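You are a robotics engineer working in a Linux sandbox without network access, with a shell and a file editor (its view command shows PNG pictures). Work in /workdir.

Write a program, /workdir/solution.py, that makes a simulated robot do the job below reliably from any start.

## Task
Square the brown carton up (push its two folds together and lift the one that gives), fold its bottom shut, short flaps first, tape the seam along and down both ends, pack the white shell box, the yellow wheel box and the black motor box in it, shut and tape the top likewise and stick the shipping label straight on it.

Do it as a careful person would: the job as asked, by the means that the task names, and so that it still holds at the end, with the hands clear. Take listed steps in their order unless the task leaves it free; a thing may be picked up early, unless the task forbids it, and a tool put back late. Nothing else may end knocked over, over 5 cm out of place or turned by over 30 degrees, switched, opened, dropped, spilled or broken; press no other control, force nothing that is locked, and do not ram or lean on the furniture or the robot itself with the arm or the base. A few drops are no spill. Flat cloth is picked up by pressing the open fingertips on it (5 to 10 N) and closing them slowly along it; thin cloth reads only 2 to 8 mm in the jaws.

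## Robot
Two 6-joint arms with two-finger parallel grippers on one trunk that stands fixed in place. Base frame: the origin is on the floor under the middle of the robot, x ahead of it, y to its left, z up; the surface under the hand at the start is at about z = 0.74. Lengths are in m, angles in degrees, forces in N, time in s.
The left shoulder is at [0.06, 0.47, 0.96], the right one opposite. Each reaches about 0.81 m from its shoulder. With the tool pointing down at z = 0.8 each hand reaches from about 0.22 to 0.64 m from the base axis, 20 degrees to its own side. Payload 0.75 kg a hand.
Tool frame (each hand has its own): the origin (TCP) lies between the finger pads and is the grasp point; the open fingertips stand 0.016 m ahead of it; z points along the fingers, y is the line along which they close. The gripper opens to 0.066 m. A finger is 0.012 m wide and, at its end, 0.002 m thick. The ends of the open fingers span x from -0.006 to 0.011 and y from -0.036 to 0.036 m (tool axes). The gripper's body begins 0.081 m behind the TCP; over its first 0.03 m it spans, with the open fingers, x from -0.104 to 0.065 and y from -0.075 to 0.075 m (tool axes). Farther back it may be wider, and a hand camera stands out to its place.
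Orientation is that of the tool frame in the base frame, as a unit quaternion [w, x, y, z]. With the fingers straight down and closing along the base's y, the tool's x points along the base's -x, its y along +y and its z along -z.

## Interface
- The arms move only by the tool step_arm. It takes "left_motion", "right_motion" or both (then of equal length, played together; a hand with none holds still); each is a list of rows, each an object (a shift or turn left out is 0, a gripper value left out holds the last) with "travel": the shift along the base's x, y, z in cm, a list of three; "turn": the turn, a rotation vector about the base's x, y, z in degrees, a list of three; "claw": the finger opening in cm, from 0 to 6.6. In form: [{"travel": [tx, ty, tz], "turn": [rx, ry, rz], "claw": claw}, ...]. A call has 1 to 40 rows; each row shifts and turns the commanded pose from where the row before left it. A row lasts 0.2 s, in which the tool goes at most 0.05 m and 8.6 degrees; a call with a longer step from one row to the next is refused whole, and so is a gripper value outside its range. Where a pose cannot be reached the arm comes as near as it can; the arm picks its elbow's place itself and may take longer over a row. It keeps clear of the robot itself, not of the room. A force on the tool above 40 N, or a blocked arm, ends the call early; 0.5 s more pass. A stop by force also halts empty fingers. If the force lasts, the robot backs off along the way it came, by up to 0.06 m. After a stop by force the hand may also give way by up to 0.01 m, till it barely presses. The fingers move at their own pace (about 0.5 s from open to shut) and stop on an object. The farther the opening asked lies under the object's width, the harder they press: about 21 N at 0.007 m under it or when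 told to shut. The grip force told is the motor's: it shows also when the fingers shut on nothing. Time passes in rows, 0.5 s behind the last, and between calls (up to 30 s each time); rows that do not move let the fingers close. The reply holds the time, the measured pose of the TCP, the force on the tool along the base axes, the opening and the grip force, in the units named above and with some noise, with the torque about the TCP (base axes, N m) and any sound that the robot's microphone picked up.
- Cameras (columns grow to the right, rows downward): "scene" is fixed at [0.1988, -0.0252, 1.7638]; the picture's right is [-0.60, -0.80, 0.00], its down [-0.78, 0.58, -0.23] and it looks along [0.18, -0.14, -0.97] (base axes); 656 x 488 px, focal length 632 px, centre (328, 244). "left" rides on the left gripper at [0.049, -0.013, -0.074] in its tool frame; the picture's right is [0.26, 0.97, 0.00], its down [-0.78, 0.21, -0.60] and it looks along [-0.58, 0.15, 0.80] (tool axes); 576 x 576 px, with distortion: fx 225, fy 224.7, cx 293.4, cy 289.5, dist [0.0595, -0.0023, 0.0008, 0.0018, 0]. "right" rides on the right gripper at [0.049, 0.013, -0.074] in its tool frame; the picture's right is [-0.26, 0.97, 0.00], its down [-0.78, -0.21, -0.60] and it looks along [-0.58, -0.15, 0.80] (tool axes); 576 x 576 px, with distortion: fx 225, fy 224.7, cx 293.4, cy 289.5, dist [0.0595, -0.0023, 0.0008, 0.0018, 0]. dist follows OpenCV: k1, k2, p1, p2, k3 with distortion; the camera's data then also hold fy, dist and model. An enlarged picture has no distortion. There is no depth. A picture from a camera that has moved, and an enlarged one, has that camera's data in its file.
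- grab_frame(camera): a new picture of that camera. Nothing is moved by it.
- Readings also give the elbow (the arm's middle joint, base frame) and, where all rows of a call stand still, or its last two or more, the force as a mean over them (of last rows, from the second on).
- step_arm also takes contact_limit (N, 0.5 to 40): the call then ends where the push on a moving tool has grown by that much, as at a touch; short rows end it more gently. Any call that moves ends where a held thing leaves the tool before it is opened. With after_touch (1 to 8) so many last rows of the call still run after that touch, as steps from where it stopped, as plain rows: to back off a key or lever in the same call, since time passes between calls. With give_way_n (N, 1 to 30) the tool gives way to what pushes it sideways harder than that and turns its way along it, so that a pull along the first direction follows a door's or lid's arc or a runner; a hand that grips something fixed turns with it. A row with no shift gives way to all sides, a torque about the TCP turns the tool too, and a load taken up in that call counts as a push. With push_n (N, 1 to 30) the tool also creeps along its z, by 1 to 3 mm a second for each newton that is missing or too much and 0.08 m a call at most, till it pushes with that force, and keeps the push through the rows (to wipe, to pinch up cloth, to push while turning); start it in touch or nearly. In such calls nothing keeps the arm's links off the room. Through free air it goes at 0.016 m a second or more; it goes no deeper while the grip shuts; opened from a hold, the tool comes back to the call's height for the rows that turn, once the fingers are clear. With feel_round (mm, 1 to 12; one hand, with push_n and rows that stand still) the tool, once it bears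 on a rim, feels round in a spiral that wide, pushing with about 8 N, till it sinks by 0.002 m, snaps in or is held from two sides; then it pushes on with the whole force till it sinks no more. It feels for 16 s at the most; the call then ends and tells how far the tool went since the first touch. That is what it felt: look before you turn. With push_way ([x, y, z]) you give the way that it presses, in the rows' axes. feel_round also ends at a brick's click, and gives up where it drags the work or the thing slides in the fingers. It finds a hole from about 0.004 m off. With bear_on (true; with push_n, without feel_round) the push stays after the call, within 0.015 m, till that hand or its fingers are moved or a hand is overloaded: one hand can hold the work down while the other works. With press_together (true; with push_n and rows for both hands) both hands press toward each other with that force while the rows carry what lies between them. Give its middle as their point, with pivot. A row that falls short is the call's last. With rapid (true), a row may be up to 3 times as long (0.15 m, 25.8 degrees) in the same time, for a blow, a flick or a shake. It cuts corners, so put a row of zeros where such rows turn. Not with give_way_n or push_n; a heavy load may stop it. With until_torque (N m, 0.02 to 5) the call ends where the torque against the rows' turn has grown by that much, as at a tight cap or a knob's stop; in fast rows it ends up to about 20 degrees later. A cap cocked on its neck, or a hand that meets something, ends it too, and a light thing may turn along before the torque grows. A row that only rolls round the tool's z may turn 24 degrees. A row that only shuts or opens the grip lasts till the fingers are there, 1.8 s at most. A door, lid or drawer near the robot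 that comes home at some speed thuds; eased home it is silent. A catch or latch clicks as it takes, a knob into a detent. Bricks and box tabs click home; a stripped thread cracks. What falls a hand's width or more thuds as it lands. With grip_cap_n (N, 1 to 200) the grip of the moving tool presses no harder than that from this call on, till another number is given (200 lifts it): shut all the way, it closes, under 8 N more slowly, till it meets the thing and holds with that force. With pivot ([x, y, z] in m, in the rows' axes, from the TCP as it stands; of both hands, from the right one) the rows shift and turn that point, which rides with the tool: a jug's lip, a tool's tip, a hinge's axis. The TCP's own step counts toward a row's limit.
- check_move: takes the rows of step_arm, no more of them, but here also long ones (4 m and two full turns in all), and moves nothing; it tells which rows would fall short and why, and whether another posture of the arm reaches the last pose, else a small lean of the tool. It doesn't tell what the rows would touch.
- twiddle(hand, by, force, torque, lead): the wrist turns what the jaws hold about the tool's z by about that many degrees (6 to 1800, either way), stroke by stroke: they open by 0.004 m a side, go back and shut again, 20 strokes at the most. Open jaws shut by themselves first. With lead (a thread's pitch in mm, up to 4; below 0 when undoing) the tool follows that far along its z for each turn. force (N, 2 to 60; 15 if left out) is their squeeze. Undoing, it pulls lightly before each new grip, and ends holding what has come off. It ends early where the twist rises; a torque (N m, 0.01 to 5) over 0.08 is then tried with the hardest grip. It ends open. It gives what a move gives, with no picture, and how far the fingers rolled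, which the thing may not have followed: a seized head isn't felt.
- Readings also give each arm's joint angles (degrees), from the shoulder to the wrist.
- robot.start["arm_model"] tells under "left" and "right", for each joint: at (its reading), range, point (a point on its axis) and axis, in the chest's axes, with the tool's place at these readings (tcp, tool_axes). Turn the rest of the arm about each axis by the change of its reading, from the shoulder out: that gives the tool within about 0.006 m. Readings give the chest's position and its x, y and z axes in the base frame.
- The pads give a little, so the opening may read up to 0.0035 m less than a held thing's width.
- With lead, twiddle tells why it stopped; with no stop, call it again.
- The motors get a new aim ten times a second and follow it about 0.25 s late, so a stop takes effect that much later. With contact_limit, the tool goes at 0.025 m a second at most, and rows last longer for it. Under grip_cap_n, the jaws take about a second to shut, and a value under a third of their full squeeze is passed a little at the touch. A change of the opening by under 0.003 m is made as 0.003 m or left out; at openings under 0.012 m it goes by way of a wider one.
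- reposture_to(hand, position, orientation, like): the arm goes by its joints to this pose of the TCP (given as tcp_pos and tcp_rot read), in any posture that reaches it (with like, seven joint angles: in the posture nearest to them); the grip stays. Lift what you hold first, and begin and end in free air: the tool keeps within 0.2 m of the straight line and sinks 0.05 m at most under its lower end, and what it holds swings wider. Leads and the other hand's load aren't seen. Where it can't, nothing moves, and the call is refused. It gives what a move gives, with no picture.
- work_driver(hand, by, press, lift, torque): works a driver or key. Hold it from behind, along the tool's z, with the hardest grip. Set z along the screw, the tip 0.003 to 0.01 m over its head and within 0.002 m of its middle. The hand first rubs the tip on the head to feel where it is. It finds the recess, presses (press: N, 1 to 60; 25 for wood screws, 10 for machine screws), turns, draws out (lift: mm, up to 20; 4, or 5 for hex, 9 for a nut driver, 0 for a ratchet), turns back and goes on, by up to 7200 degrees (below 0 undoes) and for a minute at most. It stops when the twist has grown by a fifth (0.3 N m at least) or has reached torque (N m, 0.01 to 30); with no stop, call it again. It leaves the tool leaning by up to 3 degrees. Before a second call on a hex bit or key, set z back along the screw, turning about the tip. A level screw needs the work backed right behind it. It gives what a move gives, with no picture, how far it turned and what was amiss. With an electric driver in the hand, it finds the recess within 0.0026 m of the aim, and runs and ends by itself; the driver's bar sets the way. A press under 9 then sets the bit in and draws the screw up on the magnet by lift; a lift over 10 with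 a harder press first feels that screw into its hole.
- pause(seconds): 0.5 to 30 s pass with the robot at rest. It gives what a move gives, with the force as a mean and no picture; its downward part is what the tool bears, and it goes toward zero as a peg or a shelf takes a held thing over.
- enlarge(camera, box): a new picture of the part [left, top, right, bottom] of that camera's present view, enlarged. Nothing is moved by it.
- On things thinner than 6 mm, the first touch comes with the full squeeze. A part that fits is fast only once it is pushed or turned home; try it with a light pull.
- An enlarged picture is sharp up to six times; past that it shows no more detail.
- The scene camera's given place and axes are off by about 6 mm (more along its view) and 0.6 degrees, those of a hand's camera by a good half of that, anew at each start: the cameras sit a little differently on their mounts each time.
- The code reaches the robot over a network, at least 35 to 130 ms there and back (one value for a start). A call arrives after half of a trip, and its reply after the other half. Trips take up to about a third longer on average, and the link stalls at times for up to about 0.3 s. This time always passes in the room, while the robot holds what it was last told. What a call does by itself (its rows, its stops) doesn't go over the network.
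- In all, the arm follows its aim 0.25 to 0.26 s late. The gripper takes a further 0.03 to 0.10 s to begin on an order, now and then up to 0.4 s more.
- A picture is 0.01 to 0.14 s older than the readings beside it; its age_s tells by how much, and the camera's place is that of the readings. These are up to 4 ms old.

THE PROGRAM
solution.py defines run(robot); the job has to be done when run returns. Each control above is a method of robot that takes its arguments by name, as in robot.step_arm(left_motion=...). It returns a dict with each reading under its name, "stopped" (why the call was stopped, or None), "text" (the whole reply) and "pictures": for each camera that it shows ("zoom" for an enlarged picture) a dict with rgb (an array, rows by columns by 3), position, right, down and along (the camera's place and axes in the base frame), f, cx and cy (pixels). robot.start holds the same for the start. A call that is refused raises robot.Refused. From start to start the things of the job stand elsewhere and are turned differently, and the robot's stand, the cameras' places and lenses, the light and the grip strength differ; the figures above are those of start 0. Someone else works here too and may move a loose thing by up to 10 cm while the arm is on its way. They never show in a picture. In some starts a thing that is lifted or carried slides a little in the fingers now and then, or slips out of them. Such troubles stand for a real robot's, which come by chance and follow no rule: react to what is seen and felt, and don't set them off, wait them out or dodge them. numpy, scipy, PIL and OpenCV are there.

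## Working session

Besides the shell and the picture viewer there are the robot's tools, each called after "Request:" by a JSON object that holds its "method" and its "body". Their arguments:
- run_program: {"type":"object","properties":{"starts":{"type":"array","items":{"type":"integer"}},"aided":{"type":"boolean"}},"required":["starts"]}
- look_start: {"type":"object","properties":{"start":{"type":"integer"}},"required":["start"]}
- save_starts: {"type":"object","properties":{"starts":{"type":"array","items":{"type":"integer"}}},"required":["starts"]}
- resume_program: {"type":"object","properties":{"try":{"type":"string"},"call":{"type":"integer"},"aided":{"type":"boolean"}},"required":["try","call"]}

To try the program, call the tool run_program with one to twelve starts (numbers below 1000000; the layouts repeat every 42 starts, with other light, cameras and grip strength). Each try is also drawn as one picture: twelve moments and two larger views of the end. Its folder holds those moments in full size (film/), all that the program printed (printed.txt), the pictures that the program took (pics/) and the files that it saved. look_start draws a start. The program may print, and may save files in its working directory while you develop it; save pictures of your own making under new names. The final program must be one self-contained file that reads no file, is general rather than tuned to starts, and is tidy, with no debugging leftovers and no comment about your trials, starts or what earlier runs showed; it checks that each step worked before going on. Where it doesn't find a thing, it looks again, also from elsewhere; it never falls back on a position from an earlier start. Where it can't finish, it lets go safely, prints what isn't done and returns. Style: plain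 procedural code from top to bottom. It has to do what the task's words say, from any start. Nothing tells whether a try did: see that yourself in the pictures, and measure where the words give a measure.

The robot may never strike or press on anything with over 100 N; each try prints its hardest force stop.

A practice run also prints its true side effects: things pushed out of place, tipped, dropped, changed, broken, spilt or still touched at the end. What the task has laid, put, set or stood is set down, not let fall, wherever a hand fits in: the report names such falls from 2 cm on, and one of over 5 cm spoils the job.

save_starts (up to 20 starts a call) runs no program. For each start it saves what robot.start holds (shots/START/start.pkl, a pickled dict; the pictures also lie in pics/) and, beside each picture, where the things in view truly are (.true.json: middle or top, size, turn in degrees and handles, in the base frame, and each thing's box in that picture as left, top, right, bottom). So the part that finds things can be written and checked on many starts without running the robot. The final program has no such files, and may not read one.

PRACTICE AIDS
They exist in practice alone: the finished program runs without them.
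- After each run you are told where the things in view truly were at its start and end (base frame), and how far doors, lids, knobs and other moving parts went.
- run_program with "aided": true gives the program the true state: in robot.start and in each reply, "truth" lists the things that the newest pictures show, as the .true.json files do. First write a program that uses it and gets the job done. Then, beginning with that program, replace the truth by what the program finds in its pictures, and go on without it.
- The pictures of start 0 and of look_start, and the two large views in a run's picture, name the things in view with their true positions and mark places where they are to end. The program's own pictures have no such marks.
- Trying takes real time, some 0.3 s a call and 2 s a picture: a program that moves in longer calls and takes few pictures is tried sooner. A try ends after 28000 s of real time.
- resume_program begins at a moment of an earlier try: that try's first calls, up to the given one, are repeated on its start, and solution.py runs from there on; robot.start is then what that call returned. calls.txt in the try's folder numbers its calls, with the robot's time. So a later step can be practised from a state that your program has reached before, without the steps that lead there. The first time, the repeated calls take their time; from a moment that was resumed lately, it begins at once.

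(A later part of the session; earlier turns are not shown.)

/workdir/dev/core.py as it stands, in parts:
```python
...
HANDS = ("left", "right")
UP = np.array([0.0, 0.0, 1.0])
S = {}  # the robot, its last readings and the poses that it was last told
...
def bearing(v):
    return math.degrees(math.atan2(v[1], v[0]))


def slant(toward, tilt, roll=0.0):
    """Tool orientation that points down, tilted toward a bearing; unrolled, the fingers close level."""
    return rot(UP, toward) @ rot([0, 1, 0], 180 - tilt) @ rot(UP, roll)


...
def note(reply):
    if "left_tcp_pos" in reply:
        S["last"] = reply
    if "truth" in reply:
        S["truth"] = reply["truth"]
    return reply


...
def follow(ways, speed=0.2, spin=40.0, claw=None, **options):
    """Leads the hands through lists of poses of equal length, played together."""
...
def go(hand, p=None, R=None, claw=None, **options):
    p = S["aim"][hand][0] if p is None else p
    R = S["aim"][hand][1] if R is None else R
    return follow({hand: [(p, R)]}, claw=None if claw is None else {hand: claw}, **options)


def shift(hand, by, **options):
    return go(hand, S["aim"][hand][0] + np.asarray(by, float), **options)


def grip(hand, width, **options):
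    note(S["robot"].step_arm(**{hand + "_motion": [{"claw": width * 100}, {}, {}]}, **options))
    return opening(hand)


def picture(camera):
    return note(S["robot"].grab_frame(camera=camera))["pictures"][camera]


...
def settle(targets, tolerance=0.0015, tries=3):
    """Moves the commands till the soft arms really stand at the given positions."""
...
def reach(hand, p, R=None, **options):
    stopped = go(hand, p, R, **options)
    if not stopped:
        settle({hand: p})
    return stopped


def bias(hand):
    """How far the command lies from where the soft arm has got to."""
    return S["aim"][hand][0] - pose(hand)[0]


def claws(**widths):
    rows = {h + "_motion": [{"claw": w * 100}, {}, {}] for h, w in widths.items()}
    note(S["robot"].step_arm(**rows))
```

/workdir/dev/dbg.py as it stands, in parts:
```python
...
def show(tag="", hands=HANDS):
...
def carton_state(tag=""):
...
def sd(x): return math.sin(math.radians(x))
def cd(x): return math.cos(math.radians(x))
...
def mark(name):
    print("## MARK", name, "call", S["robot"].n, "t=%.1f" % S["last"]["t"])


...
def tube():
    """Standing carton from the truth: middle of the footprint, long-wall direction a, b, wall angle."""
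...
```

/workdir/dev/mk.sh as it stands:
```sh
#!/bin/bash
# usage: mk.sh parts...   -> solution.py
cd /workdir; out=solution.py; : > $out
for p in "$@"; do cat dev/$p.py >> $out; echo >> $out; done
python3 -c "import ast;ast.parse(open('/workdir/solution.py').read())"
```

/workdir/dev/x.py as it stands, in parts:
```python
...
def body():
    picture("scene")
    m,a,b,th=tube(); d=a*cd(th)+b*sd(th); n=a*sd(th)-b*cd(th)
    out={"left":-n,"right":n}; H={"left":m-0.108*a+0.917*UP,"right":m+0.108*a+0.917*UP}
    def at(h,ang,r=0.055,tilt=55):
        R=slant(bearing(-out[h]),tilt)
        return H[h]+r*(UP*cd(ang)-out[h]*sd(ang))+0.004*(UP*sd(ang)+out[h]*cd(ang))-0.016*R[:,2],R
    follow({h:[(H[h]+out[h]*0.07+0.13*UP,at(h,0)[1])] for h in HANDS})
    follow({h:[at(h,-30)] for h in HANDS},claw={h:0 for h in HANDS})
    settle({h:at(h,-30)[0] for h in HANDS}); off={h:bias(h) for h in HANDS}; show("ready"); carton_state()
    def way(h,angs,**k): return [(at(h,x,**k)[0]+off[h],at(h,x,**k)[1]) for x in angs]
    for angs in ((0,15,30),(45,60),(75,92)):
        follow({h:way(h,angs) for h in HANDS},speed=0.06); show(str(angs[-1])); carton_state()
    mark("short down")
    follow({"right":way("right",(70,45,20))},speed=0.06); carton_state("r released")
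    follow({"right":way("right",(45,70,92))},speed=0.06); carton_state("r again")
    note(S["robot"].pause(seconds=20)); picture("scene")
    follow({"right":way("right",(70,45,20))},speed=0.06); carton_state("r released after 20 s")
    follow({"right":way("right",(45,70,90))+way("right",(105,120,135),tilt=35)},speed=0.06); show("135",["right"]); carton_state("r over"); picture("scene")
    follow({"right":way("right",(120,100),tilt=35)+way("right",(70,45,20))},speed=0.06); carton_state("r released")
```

Request:
{"method": "resume_program", "body": {"try": "runs/026_start31", "call": 83, "aided": true}}

```text
start 31: the program ran to its end; ended at 175 s after 15 calls; force stops 0; side effects: parcel back bottom is still touched; parcel left bottom is still touched; picture: runs/027_start31/film.png
truly, at the start (base frame, m): brown carton middle [0.342, -0.055, 0.742], turned -103.0 degrees; white shell box middle [0.509, 0.133, 0.774], turned -6.0 degrees; brown carton inside top [0.299, -0.045, 0.818], turned -103.0 degrees; yellow wheel box middle [0.314, 0.252, 0.755], turned -10.0 degrees; black motor box middle [0.267, 0.345, 0.758], turned -62.0 degrees; shipping label middle [0.466, 0.273, 0.815], turned -83.0 degrees; brown carton left wall middle [0.35, -0.02, 0.748], turned to 2.0 degrees (shut 90.0, open 0.0); brown carton left top flap middle [0.433, -0.039, 0.748], turned to 0.0 degrees (shut 90.0, open 0.0); brown carton front top flap middle [0.429, -0.074, 0.742], turned to 0.0 degrees (shut 90.0, open 0.0); brown carton left bottom flap middle [0.267, -0.002, 0.748], turned to 0.0 degrees (shut 90.0, open 0.0); brown carton front bottom flap middle [0.256, -0.035, 0.742], turned to 0.0 degrees (shut 90.0, open 0.0); brown carton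 back wall middle [0.31, -0.201, 0.751], turned to 178.0 degrees (shut 90.0, open 0.0); brown carton back top flap middle [0.396, -0.22, 0.751], turned to 0.0 degrees (shut 90.0, open 0.0); brown carton back bottom flap middle [0.223, -0.182, 0.751], turned to 0.0 degrees (shut 90.0, open 0.0); label feeder middle [0.504, 0.278, 0.777], turned -83.0 degrees; red tape gun middle [0.389, -0.399, 0.769], turned 7.0 degrees
truly, at the end (base frame, m): brown carton middle [0.28, -0.129, 0.866], turned -40.0 degrees; white shell box middle [0.565, 0.133, 0.774], turned -10.0 degrees; yellow wheel box middle [0.314, 0.252, 0.755], turned -10.0 degrees; black motor box middle [0.267, 0.345, 0.758], turned -62.0 degrees; shipping label middle [0.466, 0.273, 0.815], turned -83.0 degrees; brown carton left bottom flap middle [0.27, -0.077, 0.951], turned to 3.5 degrees (shut 90.0, open 0.0); brown carton front bottom flap middle [0.279, -0.13, 0.955], turned to -2.0 degrees (shut 90.0, open 0.0); brown carton right bottom flap middle [0.438, -0.219, 0.951], turned to 1.4 degrees (shut 90.0, open 0.0); brown carton left wall middle [0.27, -0.075, 0.866], turned to 24.4 degrees (shut 90.0, open 0.0); brown carton back bottom flap middle [0.429, -0.164, 0.955], turned to -3.4 degrees (shut 90.0, open 0.0); brown carton right wall middle [0.438, -0.22, 0.866], turned to 24.4 degrees (shut 90.0, open 0.0); brown carton back wall middle [0.427, -0.166, 0.866], turned to 155.6 degrees (shut 90.0, open 0.0); brown carton left top flap middle [0.27, -0.074, 0.782], turned to -1.2 degrees (shut 90.0, open 0.0); brown carton front top flap middle [0.28, -0.129, 0.778], turned to -0.2 degrees (shut 90.0, open 0.0); brown carton right top flap middle [0.437, -0.22, 0.782], turned to -0.0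 degrees (shut 90.0, open 0.0); brown carton back top flap middle [0.428, -0.165, 0.778], turned to -2.3 degrees (shut 90.0, open 0.0)
truly, parts that move: brown carton left wall turns from 90 (shut) to 0 (open) degrees: 2 at the start, 2 to 135 on the way, 24.4 at the end; brown carton left top flap turns from 90 (shut) to 0 (open) degrees: 0 at the start, -1.4 to 0 on the way, -1.2 at the end; brown carton front top flap turns from 90 (shut) to 0 (open) degrees: 0 at the start, -1.6 to 1.6 on the way, -0.2 at the end; brown carton left bottom flap turns from 90 (shut) to 0 (open) degrees: 0 at the start, -12.8 to 4 on the way, 3.5 at the end; brown carton front bottom flap turns from 90 (shut) to 0 (open) degrees: 0 at the start, -2 to 0.2 on the way, -2 at the end; brown carton back wall turns from 90 (shut) to 0 (open) degrees: 178 at the start, 45 to 178 on the way, 155.6 at the end; brown carton back top flap turns from 90 (shut) to 0 (open) degrees: 0 at the start, -3.7 to 2.4 on the way, -2.3 at the end; brown carton back bottom flap turns from 90 (shut) to 0 (open) degrees: 0 at the start, -3.4 to 3.2 on the way, -3.4 at the end
restored 026 call 83
ready          t=138.2 | l p=[0.323 0.001 0.972] e=[ 5 -3 13] r=[-0.7 -0.2 -1. ] F=[ 0.5 -1.2  2.2] o=0.0000 | r p=[ 0.382 -0.297  0.971] e=[-2  0  8] r=[ 0.5 -0.1 -0.4] F=[ 0.7 -1.4  4.3] o=0.0000 
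     c=[0.28, -0.159, 0.866] yaw=-78.0 tilt=90 bW=93.1 bb=0.5 fb=0.2 lW=86.9 lb=0.2 lt=-1.2 rW=86.9 rb=-0.9 rt=-0.0
30             t=140.2 | l p=[ 0.331 -0.05   0.966] e=[4 0 4] r=[ 0.2  0.4 -0.9] F=[-3.8  7.7  0. ] o=0.0000 | r p=[ 0.374 -0.243  0.97 ] e=[-1  0  2] r=[ 0.2  0.4 -0.1] F=[ 3.6 -1.3  1.1] o=0.0000 
     c=[0.265, -0.14, 0.866] yaw=-50.0 tilt=90 bW=133.0 bb=-0.3 bt=0.6 fb=-0.8 lW=47.0 lb=4.0 lt=-1.2 rW=47.0 rb=3.4 rt=-0.0
60             t=141.6 | l p=[ 0.333 -0.073  0.951] e=[ 3 -1  7] r=[-0.3  0.4 -0.7] F=[-3.8  8.4  3.5] o=0.0000 | r p=[ 0.37  -0.221  0.956] e=[-1  0  7] r=[ 0.5 -0.2 -0.5] F=[ 0.7 -1.8  3.6] o=0.0000 
     c=[0.273, -0.135, 0.866] yaw=-41.0 tilt=90 bW=146.3 bb=-1.7 bt=0.1 fb=-0.8 lW=33.7 lb=2.8 lt=-1.2 rW=33.7 rb=1.8 rt=-0.0
92             t=142.9 | l p=[ 0.334 -0.087  0.941] e=[ 2 -6 26] r=[-2.1 -0.2 -0.9] F=[-5.7  9.2 13.3] o=0.0000 | r p=[ 0.369 -0.211  0.928] e=[-1  0  8] r=[ 0.6 -0.2 -0.4] F=[ 1.5 -1.6  3.9] o=0.0000 
     c=[0.279, -0.125, 0.866] yaw=-41.0 tilt=90 bW=156.0 bb=-3.2 bt=-3.6 fb=-2.0 lW=24.0 lb=3.4 lt=-1.2 rW=24.0 rb=1.4 rt=-0.0
## MARK short down call 90 t=142.9
    r released c=[0.278, -0.126, 0.866] yaw=-41.0 tilt=90 bW=155.8 bb=-3.2 fb=-2.0 ft=-1.6 lW=24.2 lb=3.4 lt=-1.2 rW=24.2 rb=1.4 rt=-0.0
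    r again c=[0.279, -0.126, 0.866] yaw=-41.0 tilt=90 bW=155.8 bb=-3.2 bt=-3.7 fb=-2.0 lW=24.2 lb=3.4 lt=-1.2 rW=24.2 rb=1.4 rt=-0.0
    r released after 20 s c=[0.279, -0.128, 0.866] yaw=-41.0 tilt=90 bW=155.8 bb=-3.2 fb=-2.0 ft=-1.0 lW=24.2 lb=3.4 lt=-1.2 rW=24.2 rb=1.4 rt=-0.0
135            t=172.1 | r p=[ 0.369 -0.22   0.893] e=[-3  1  7] r=[ 0.7 -0.3  0.2] F=[0.7 0.1 2.6] o=0.0000 
    r over c=[0.279, -0.128, 0.866] yaw=-41.0 tilt=90 bW=155.5 bb=-3.2 bt=-3.4 fb=-2.0 ft=-0.5 lW=24.5 lb=3.4 rW=24.5 rb=1.5 rt=-0.0
    r released c=[0.28, -0.129, 0.866] yaw=-40.0 tilt=90 bW=155.6 bb=-3.4 fb=-2.0 ft=-0.2 lW=24.4 lb=3.5 lt=-1.2 rW=24.4 rb=1.4 rt=-0.0
## END call 98
```

```bash
cd /workdir && sed -i 's/claw={h:0 for h in HANDS})$/claw={h:0.066 for h in HANDS})/' dev/x.py && python3 - <<'EOF'
s=open('/workdir/dev/x.py').read()
s=s.replace("for angs in ((0,15,30),(45,60),(75,92)):","for angs in ((-5,10),(25,),(40,),(55,),(75,92)):")
s=s.replace("""show(str(angs[-1])); carton_state()
""","""show(str(angs[-1])); carton_state()
        if abs(tube()[3]-90)>25: picture("scene"); picture("right"); return
""")
open('/workdir/dev/x.py','w').write(s)
EOF
dev/mk.sh core kin dbg x
```

```text
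(no output)
```

Request:
{"method": "resume_program", "body": {"try": "runs/026_start31", "call": 83, "aided": true}}

```text
start 31: the program ran to its end; ended at 141 s after 8 calls; force stops 0; side effects: parcel left bottom is still touched; parcel back bottom is still touched; parcel right bottom is still touched; picture: runs/028_start31/film.png
truly, at the start (base frame, m): brown carton middle [0.342, -0.055, 0.742], turned -103.0 degrees; white shell box middle [0.509, 0.133, 0.774], turned -6.0 degrees; brown carton inside top [0.299, -0.045, 0.818], turned -103.0 degrees; yellow wheel box middle [0.314, 0.252, 0.755], turned -10.0 degrees; black motor box middle [0.267, 0.345, 0.758], turned -62.0 degrees; shipping label middle [0.466, 0.273, 0.815], turned -83.0 degrees; brown carton left wall middle [0.35, -0.02, 0.748], turned to 2.0 degrees (shut 90.0, open 0.0); brown carton left top flap middle [0.433, -0.039, 0.748], turned to 0.0 degrees (shut 90.0, open 0.0); brown carton front top flap middle [0.429, -0.074, 0.742], turned to 0.0 degrees (shut 90.0, open 0.0); brown carton left bottom flap middle [0.267, -0.002, 0.748], turned to 0.0 degrees (shut 90.0, open 0.0); brown carton front bottom flap middle [0.256, -0.035, 0.742], turned to 0.0 degrees (shut 90.0, open 0.0); brown carton back wall middle [0.31, -0.201, 0.751], turned to 178.0 degrees (shut 90.0, open 0.0); brown carton back top flap middle [0.396, -0.22, 0.751], turned to 0.0 degrees (shut 90.0, open 0.0); brown carton back bottom flap middle [0.223, -0.182, 0.751], turned to 0.0 degrees (shut 90.0, open 0.0); label feeder middle [0.504, 0.278, 0.777], turned -83.0 degrees; red tape gun middle [0.389, -0.399, 0.769], turned 7.0 degrees
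truly, at the end (base frame, m): brown carton middle [0.307, -0.155, 0.866], turned -40.0 degrees; white shell box middle [0.565, 0.133, 0.774], turned -10.0 degrees; brown carton inside top [0.355, -0.095, 0.911], turned -40.0 degrees; yellow wheel box middle [0.314, 0.252, 0.755], turned -10.0 degrees; black motor box middle [0.267, 0.345, 0.758], turned -62.0 degrees; shipping label middle [0.466, 0.273, 0.815], turned -83.0 degrees; brown carton left bottom flap middle [0.296, -0.065, 0.951], turned to 2.4 degrees (shut 90.0, open 0.0); brown carton front bottom flap middle [0.306, -0.155, 0.955], turned to -0.2 degrees (shut 90.0, open 0.0); brown carton right bottom flap middle [0.465, -0.206, 0.951], turned to 1.7 degrees (shut 90.0, open 0.0); brown carton left wall middle [0.295, -0.064, 0.866], turned to 53.1 degrees (shut 90.0, open 0.0); brown carton back bottom flap middle [0.455, -0.117, 0.955], turned to 0.0 degrees (shut 90.0, open 0.0); brown carton right wall middle [0.466, -0.208, 0.866], turned to 53.1 degrees (shut 90.0, open 0.0); brown carton back wall middle [0.455, -0.117, 0.866], turned to 126.9 degrees (shut 90.0, open 0.0); brown carton left top flap middle [0.295, -0.063, 0.782], turned to -1.2 degrees (shut 90.0, open 0.0); brown carton right top flap middle [0.466, -0.208, 0.782], turned to -0.0 degrees (shut 90.0, open 0.0); brown carton front top flap middle [0.307, -0.154, 0.778], turned to 1.0 degrees (shut 90.0, open 0.0)
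truly, parts that move: brown carton left wall turns from 90 (shut) to 0 (open) degrees: 2 at the start, 2 to 86.9 on the way, 53.1 at the end; brown carton left top flap turns from 90 (shut) to 0 (open) degrees: 0 at the start, -1.2 to 0 on the way, -1.2 at the end; brown carton front top flap turns from 90 (shut) to 0 (open) degrees: 0 at the start, 0 to 1.3 on the way, 1 at the end; brown carton left bottom flap turns from 90 (shut) to 0 (open) degrees: 0 at the start, 0 to 5.8 on the way, 2.4 at the end; brown carton front bottom flap turns from 90 (shut) to 0 (open) degrees: 0 at the start, -0.2 to 0.2 on the way, -0.2 at the end; brown carton back wall turns from 90 (shut) to 0 (open) degrees: 178 at the start, 93.1 to 178 on the way, 126.9 at the end; brown carton back top flap turns from 90 (shut) to 0 (open) degrees: 0 at the start, 0 to 0.6 on the way, 0.6 at the end; brown carton back bottom flap turns from 90 (shut) to 0 (open) degrees: 0 at the start, 0 to 0.5 on the way, 0 at the end
restored 027 call 84
ready          t=138.2 | l p=[0.323 0.001 0.972] e=[ 5 -3 13] r=[-0.9 -0.4 -1.2] F=[ 0.5 -1.2  2.2] o=0.0659 | r p=[ 0.382 -0.297  0.971] e=[-2  0  8] r=[ 0.5 -0.  -0.3] F=[ 0.7 -1.4  4.3] o=0.0659 
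     c=[0.28, -0.159, 0.866] yaw=-78.0 tilt=90 bW=93.1 bb=0.5 fb=0.2 lW=86.9 lb=0.2 lt=-1.2 rW=86.9 rb=-0.9 rt=-0.0
10             t=139.6 | l p=[ 0.327 -0.031  0.973] e=[3 0 5] r=[-0.1  0.3 -1.3] F=[-4.5  7.7 -0.1] o=0.0659 | r p=[ 0.377 -0.263  0.971] e=[ 0 -2 -2] r=[ 0.1  1.2 -0.6] F=[ 3.6 -2.  -0.3] o=0.0659 
     c=[0.274, -0.157, 0.867] yaw=-60.0 tilt=90 bW=109.3 bb=0.0 fb=-0.2 ft=1.2 lW=70.7 lb=5.8 lt=-1.2 rW=70.7 rb=5.4 rt=-0.0
25             t=140.6 | l p=[ 0.328 -0.046  0.969] e=[2 0 4] r=[-0.   0.3 -1.4] F=[-3.6  7.2 -0.2] o=0.0659 | r p=[ 0.375 -0.247  0.97 ] e=[ 0 -1  0] r=[ 0.2  0.6 -0.5] F=[ 3.4 -0.9  0.7] o=0.0659 
     c=[0.306, -0.153, 0.866] yaw=-40.0 tilt=90 bW=127.2 bb=0.0 fb=-0.2 ft=1.0 lW=52.8 lb=3.0 lt=-1.2 rW=52.8 rb=3.3 rt=-0.0
## END call 91
```

```bash
cd /workdir
cat > dev/x.py <<'EOF'
RESUME=83
SIDE={"left":-1,"right":1}
def body():
    picture("scene")
    m,a,b,th=tube(); n=a*sd(th)-b*cd(th)
    H={h:m+SIDE[h]*0.108*a+0.917*UP for h in HANDS}; out={h:SIDE[h]*n for h in HANDS}
    def at(h,ang,tilt,r=0.05):
        R=slant(bearing(-out[h]),tilt,90*SIDE[h])
        return H[h]+r*(UP*cd(ang)-out[h]*sd(ang))-0.016*R[:,2],R
    tl={"left":15,"right":0}
    follow({h:[(at(h,0,tl[h])[0]+0.05*UP,at(h,0,tl[h])[1])] for h in HANDS},claw={h:0.05 for h in HANDS}); settle({h:at(h,0,tl[h])[0]+0.05*UP for h in HANDS},0.003,1)
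    follow({h:[(at(h,0,tl[h])[0]+bias(h),at(h,0,tl[h])[1])] for h in HANDS},speed=0.1); settle({h:at(h,0,tl[h])[0] for h in HANDS},0.003,2)
    off={h:bias(h) for h in HANDS}
    claws(left=0,right=0); show("grip"); carton_state(); mark("pinched")
    for ang,tilt in ((15,-8),(30,-12),(45,-12),(60,-12),(75,-10),(90,-5),(105,0)):
        p,R=at("right",ang,tilt); go("right",p+off["right"],R,speed=0.05); show(str(ang),["right"]); carton_state()
    picture("scene"); picture("right"); picture("left")
    for ang,tilt in ((80,-5),(60,-5),(40,-5)):
        p,R=at("right",ang,tilt); go("right",p+off["right"],R,speed=0.05); show(str(ang),["right"]); carton_state()
    shift("right",[0,-0.02,0.05]); carton_state()
EOF
dev/mk.sh core kin dbg x
```

```text
(no output)
```

Request:
{"method": "resume_program", "body": {"try": "runs/026_start31", "call": 83, "aided": true}}

```text
start 31: the program ran to its end; ended at 150 s after 20 calls; force stops 1, the hardest at 43 N; side effects: parcel left bottom is still touched; parcel right bottom is still touched; picture: runs/029_start31/film.png
truly, at the start (base frame, m): brown carton middle [0.342, -0.055, 0.742], turned -103.0 degrees; white shell box middle [0.509, 0.133, 0.774], turned -6.0 degrees; brown carton inside top [0.299, -0.045, 0.818], turned -103.0 degrees; yellow wheel box middle [0.314, 0.252, 0.755], turned -10.0 degrees; black motor box middle [0.267, 0.345, 0.758], turned -62.0 degrees; shipping label middle [0.466, 0.273, 0.815], turned -83.0 degrees; brown carton left wall middle [0.35, -0.02, 0.748], turned to 2.0 degrees (shut 90.0, open 0.0); brown carton left top flap middle [0.433, -0.039, 0.748], turned to 0.0 degrees (shut 90.0, open 0.0); brown carton front top flap middle [0.429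, -0.074, 0.742], turned to 0.0 degrees (shut 90.0, open 0.0); brown carton left bottom flap middle [0.267, -0.002, 0.748], turned to 0.0 degrees (shut 90.0, open 0.0); brown carton front bottom flap middle [0.256, -0.035, 0.742], turned to 0.0 degrees (shut 90.0, open 0.0); brown carton back wall middle [0.31, -0.201, 0.751], turned to 178.0 degrees (shut 90.0, open 0.0); brown carton back top flap middle [0.396, -0.22, 0.751], turned to 0.0 degrees (shut 90.0, open 0.0); brown carton back bottom flap middle [0.223, -0.182, 0.751], turned to 0.0 degrees (shut 90.0, open 0.0); label feeder middle [0.504, 0.278, 0.777], turned -83.0 degrees; red tape gun middle [0.389, -0.399, 0.769], turned 7.0 degrees
truly, at the end (base frame, m): brown carton middle [0.282, -0.168, 0.877], turned -80.0 degrees; white shell box middle [0.565, 0.133, 0.774], turned -10.0 degrees; brown carton inside top [0.357, -0.151, 0.921], turned -80.0 degrees; yellow wheel box middle [0.314, 0.252, 0.755], turned -10.0 degrees; black motor box middle [0.267, 0.345, 0.758], turned -62.0 degrees; shipping label middle [0.466, 0.273, 0.815], turned -83.0 degrees; brown carton right bottom flap middle [0.376, -0.251, 0.97], turned to 8.6 degrees (shut 90.0, open 0.0); brown carton left bottom flap middle [0.336, -0.034, 0.951], turned to -5.2 degrees (shut 90.0, open 0.0); brown carton right wall middle [0.378, -0.264, 0.886], turned to 89.8 degrees (shut 90.0, open 0.0); brown carton left wall middle [0.337, -0.045, 0.867], turned to 89.8 degrees (shut 90.0, open 0.0); brown carton back bottom flap middle [0.433, -0.133, 0.964], turned to -0.9 degrees (shut 90.0, open 0.0); brown carton front bottom flap middle [0.281, -0.161, 0.966], turned to 0.2 degrees (shut 90.0, open 0.0); brown carton back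 wall middle [0.433, -0.141, 0.876], turned to 90.2 degrees (shut 90.0, open 0.0); brown carton right top flap middle [0.378, -0.271, 0.801], turned to -0.0 degrees (shut 90.0, open 0.0); brown carton left top flap middle [0.338, -0.051, 0.783], turned to -1.2 degrees (shut 90.0, open 0.0); brown carton back top flap middle [0.433, -0.148, 0.787], turned to 1.0 degrees (shut 90.0, open 0.0)
truly, parts that move: brown carton left wall turns from 90 (shut) to 0 (open) degrees: 2 at the start, 2 to 89.8 on the way, 89.8 at the end; brown carton left top flap turns from 90 (shut) to 0 (open) degrees: 0 at the start, -1.2 to 0 on the way, -1.2 at the end; brown carton front top flap turns from 90 (shut) to 0 (open) degrees: 0 at the start, 0 to 1.3 on the way, 1.3 at the end; brown carton left bottom flap turns from 90 (shut) to 0 (open) degrees: 0 at the start, -10.1 to 0.2 on the way, -5.2 at the end; brown carton front bottom flap turns from 90 (shut) to 0 (open) degrees: 0 at the start, 0 to 0.2 on the way, 0.2 at the end; brown carton back wall turns from 90 (shut) to 0 (open) degrees: 178 at the start, 90.2 to 178 on the way, 90.2 at the end; brown carton back top flap turns from 90 (shut) to 0 (open) degrees: 0 at the start, 0 to 6.6 on the way, 1 at the end; brown carton back bottom flap turns from 90 (shut) to 0 (open) degrees: 0 at the start, -0.9 to 0.5 on the way, -0.9 at the end
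0.285, -0.165, 0.867] yaw=-77.0 tilt=90 bW=91.5 bb=0.5 bt=0.6 fb=0.2 lW=88.5 lb=-8.2 lt=-1.2 rW=88.5 rb=18.2 rt=-0.0
45             t=141.8 | r p=[ 0.374 -0.228  0.972] e=[  3 -12  10] r=[-2.  -1.  -0.3] F=[ -3.9 -12.5   8.3] o=0.0027 
     c=[0.285, -0.161, 0.866] yaw=-77.0 tilt=90 bW=91.9 bb=0.5 bt=1.1 fb=0.2 lW=88.1 lb=-6.4 lt=-1.2 rW=88.1 rb=22.4 rt=-0.0
60             t=142.7 | r p=[ 0.375 -0.223  0.97 ] e=[  6 -14  18] r=[-2.  -1.7 -0.1] F=[ -3.3 -12.9  17.4] o=0.0040 
     c=[0.286, -0.16, 0.866] yaw=-77.0 tilt=90 bW=92.4 bb=0.5 bt=2.2 fb=0.2 lW=87.6 lb=-6.2 lt=-1.2 rW=87.6 rb=27.7 rt=-0.0
75             t=143.8 | r p=[ 0.379 -0.214  0.965] e=[ 10 -10  25] r=[-1.7 -3.4  0.4] F=[ 1.2 -6.6 28.4] o=0.0084 
     c=[0.289, -0.159, 0.866] yaw=-76.0 tilt=90 bW=93.6 bb=0.5 bt=5.2 fb=0.2 lW=86.4 lb=-5.9 lt=-1.2 rW=86.4 rb=36.1 rt=-0.0
90             t=144.8 | r p=[ 0.379 -0.207  0.957] e=[10 -3 30] r=[-1.  -4.4  0.7] F=[ 3.5 -0.2 37.9] o=0.0172 
     c=[0.288, -0.159, 0.866] yaw=-76.0 tilt=90 bW=93.8 bb=-0.3 bt=5.2 fb=0.2 lW=86.2 lb=-6.1 lt=-1.2 rW=86.2 rb=46.5 rt=-0.0
  !! call 96 stopped in row 2 (right hand): the force on the tool passed its limit at 43 N (the readings are from after the stop); the commanded pose is now the measured one
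105            t=145.7 | r p=[ 0.381 -0.21   0.965] e=[0 0 0] r=[0. 0. 0.] F=[-4.1 -3.2 14. ] o=0.0141 stopped in row 2 (right hand): the force on the tool passed its limit at 43 N (the readings are from after the stop); the commanded pose is now the measured one
     c=[0.29, -0.159, 0.866] yaw=-75.0 tilt=90 bW=93.9 bb=-0.9 bt=6.5 fb=0.2 lW=86.1 lb=-6.1 lt=-1.2 rW=86.1 rb=40.7 rt=-0.0
80             t=147.3 | r p=[ 0.38  -0.209  0.963] e=[10 -4 27] r=[ 1.2 -4.2  1.1] F=[-2.6 -7.9 29.6] o=0.0147 
     c=[0.289, -0.159, 0.866] yaw=-75.0 tilt=90 bW=93.9 bb=-0.9 bt=5.4 fb=0.2 lW=86.1 lb=-6.2 lt=-1.2 rW=86.1 rb=42.5 rt=-0.0
60             t=148.3 | r p=[ 0.375 -0.211  0.965] e=[ 5 -1 13] r=[ 0.5 -2.2  0.5] F=[-1.3 -3.7 17.1] o=0.0134 
     c=[0.286, -0.16, 0.866] yaw=-77.0 tilt=90 bW=92.7 bb=-0.9 bt=1.7 fb=0.2 lW=87.3 lb=-6.0 lt=-1.2 rW=87.3 rb=40.2 rt=-0.0
40             t=149.2 | r p=[ 0.376 -0.222  0.971] e=[4 0 6] r=[ 0.  -1.1 -0.2] F=[-0.3 -4.6 18. ] o=0.0084 
     c=[0.285, -0.16, 0.866] yaw=-77.0 tilt=90 bW=92.4 bb=-0.9 bt=0.9 fb=0.2 lW=87.6 lb=-6.1 lt=-1.2 rW=87.6 rb=28.6 rt=-0.0
     c=[0.282, -0.168, 0.877] yaw=-79.0 tilt=90 bW=90.2 bb=-0.9 bt=1.0 fb=0.2 lW=89.8 lb=-5.2 lt=-1.2 rW=89.8 rb=8.7 rt=-0.0
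## END call 103
```

```bash
cd /workdir && grep MARK runs/029_start31/printed.txt; cat > dev/x.py <<'EOF'
RESUME=90
SIDE={"left":-1,"right":1}
def body():
    picture("scene")
    m,a,b,th=tube(); n=a*sd(th)-b*cd(th)
    H=m+0.108*a+0.917*UP; out=n
    def at(ang,tilt=20,r=0.055):
        R=slant(bearing(-out),tilt,90)
        o=R[:,1]*np.sign(R[:,1]@out)
        return H+r*(UP*cd(ang)-out*sd(ang))+0.002*(UP*sd(ang)+out*cd(ang))-0.016*R[:,2]-0.033*o,R
    grip("right",0.066)
    reach("right",*at(-8)); off=bias("right"); show("ready"); carton_state()
    def way(angs): return [(at(x)[0]+off,at(x)[1]) for x in angs]
    for angs in ((10,),(20,),(35,),(50,),(70,),(92,)):
        follow({"right":way(angs)},speed=0.08); show(str(angs[-1]),["right"]); carton_state()
        if abs(tube()[3]-90)>25: picture("scene"); picture("right"); return
    picture("scene"); picture("right"); mark("down")
    follow({"right":way((70,45,20))},speed=0.08); carton_state("r released")
    follow({"right":way((45,70,92))},speed=0.08); carton_state("r again")
    note(S["robot"].pause(seconds=20))
    follow({"right":way((70,45,20))},speed=0.08); carton_state("r released after 20 s")
    follow({"right":way((45,70,90,105,120))},speed=0.08); show("120",["right"]); carton_state("r over"); picture("scene")
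    follow({"right":way((100,70,45,20))},speed=0.08); carton_state("r released")
EOF
dev/mk.sh core kin dbg x; sed -n 88,91p runs/029_start31/calls.txt
```

```text
## MARK pinched call 89 t=138.9
88 137.3 s step_arm
89 138.9 s step_arm
90 139.8 s step_arm
91 140.8 s step_arm
```

```bash
cd /workdir; ls; ls runs | tail -5; cat dev/x.py
```

```text
dev
pics
runs
shots
solution.py
start0
025_start31
026_start31
027_start31
028_start31
029_start31
RESUME=90
SIDE={"left":-1,"right":1}
def body():
    picture("scene")
    m,a,b,th=tube(); n=a*sd(th)-b*cd(th)
    H=m+0.108*a+0.917*UP; out=n
    def at(ang,tilt=20,r=0.055):
        R=slant(bearing(-out),tilt,90)
        o=R[:,1]*np.sign(R[:,1]@out)
        return H+r*(UP*cd(ang)-out*sd(ang))+0.002*(UP*sd(ang)+out*cd(ang))-0.016*R[:,2]-0.033*o,R
    grip("right",0.066)
    reach("right",*at(-8)); off=bias("right"); show("ready"); carton_state()
    def way(angs): return [(at(x)[0]+off,at(x)[1]) for x in angs]
    for angs in ((10,),(20,),(35,),(50,),(70,),(92,)):
        follow({"right":way(angs)},speed=0.08); show(str(angs[-1]),["right"]); carton_state()
        if abs(tube()[3]-90)>25: picture("scene"); picture("right"); return
    picture("scene"); picture("right"); mark("down")
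    follow({"right":way((70,45,20))},speed=0.08); carton_state("r released")
    follow({"right":way((45,70,92))},speed=0.08); carton_state("r again")
    note(S["robot"].pause(seconds=20))
    follow({"right":way((70,45,20))},speed=0.08); carton_state("r released after 20 s")
    follow({"right":way((45,70,90,105,120))},speed=0.08); show("120",["right"]); carton_state("r over"); picture("scene")
    follow({"right":way((100,70,45,20))},speed=0.08); carton_state("r released")
```

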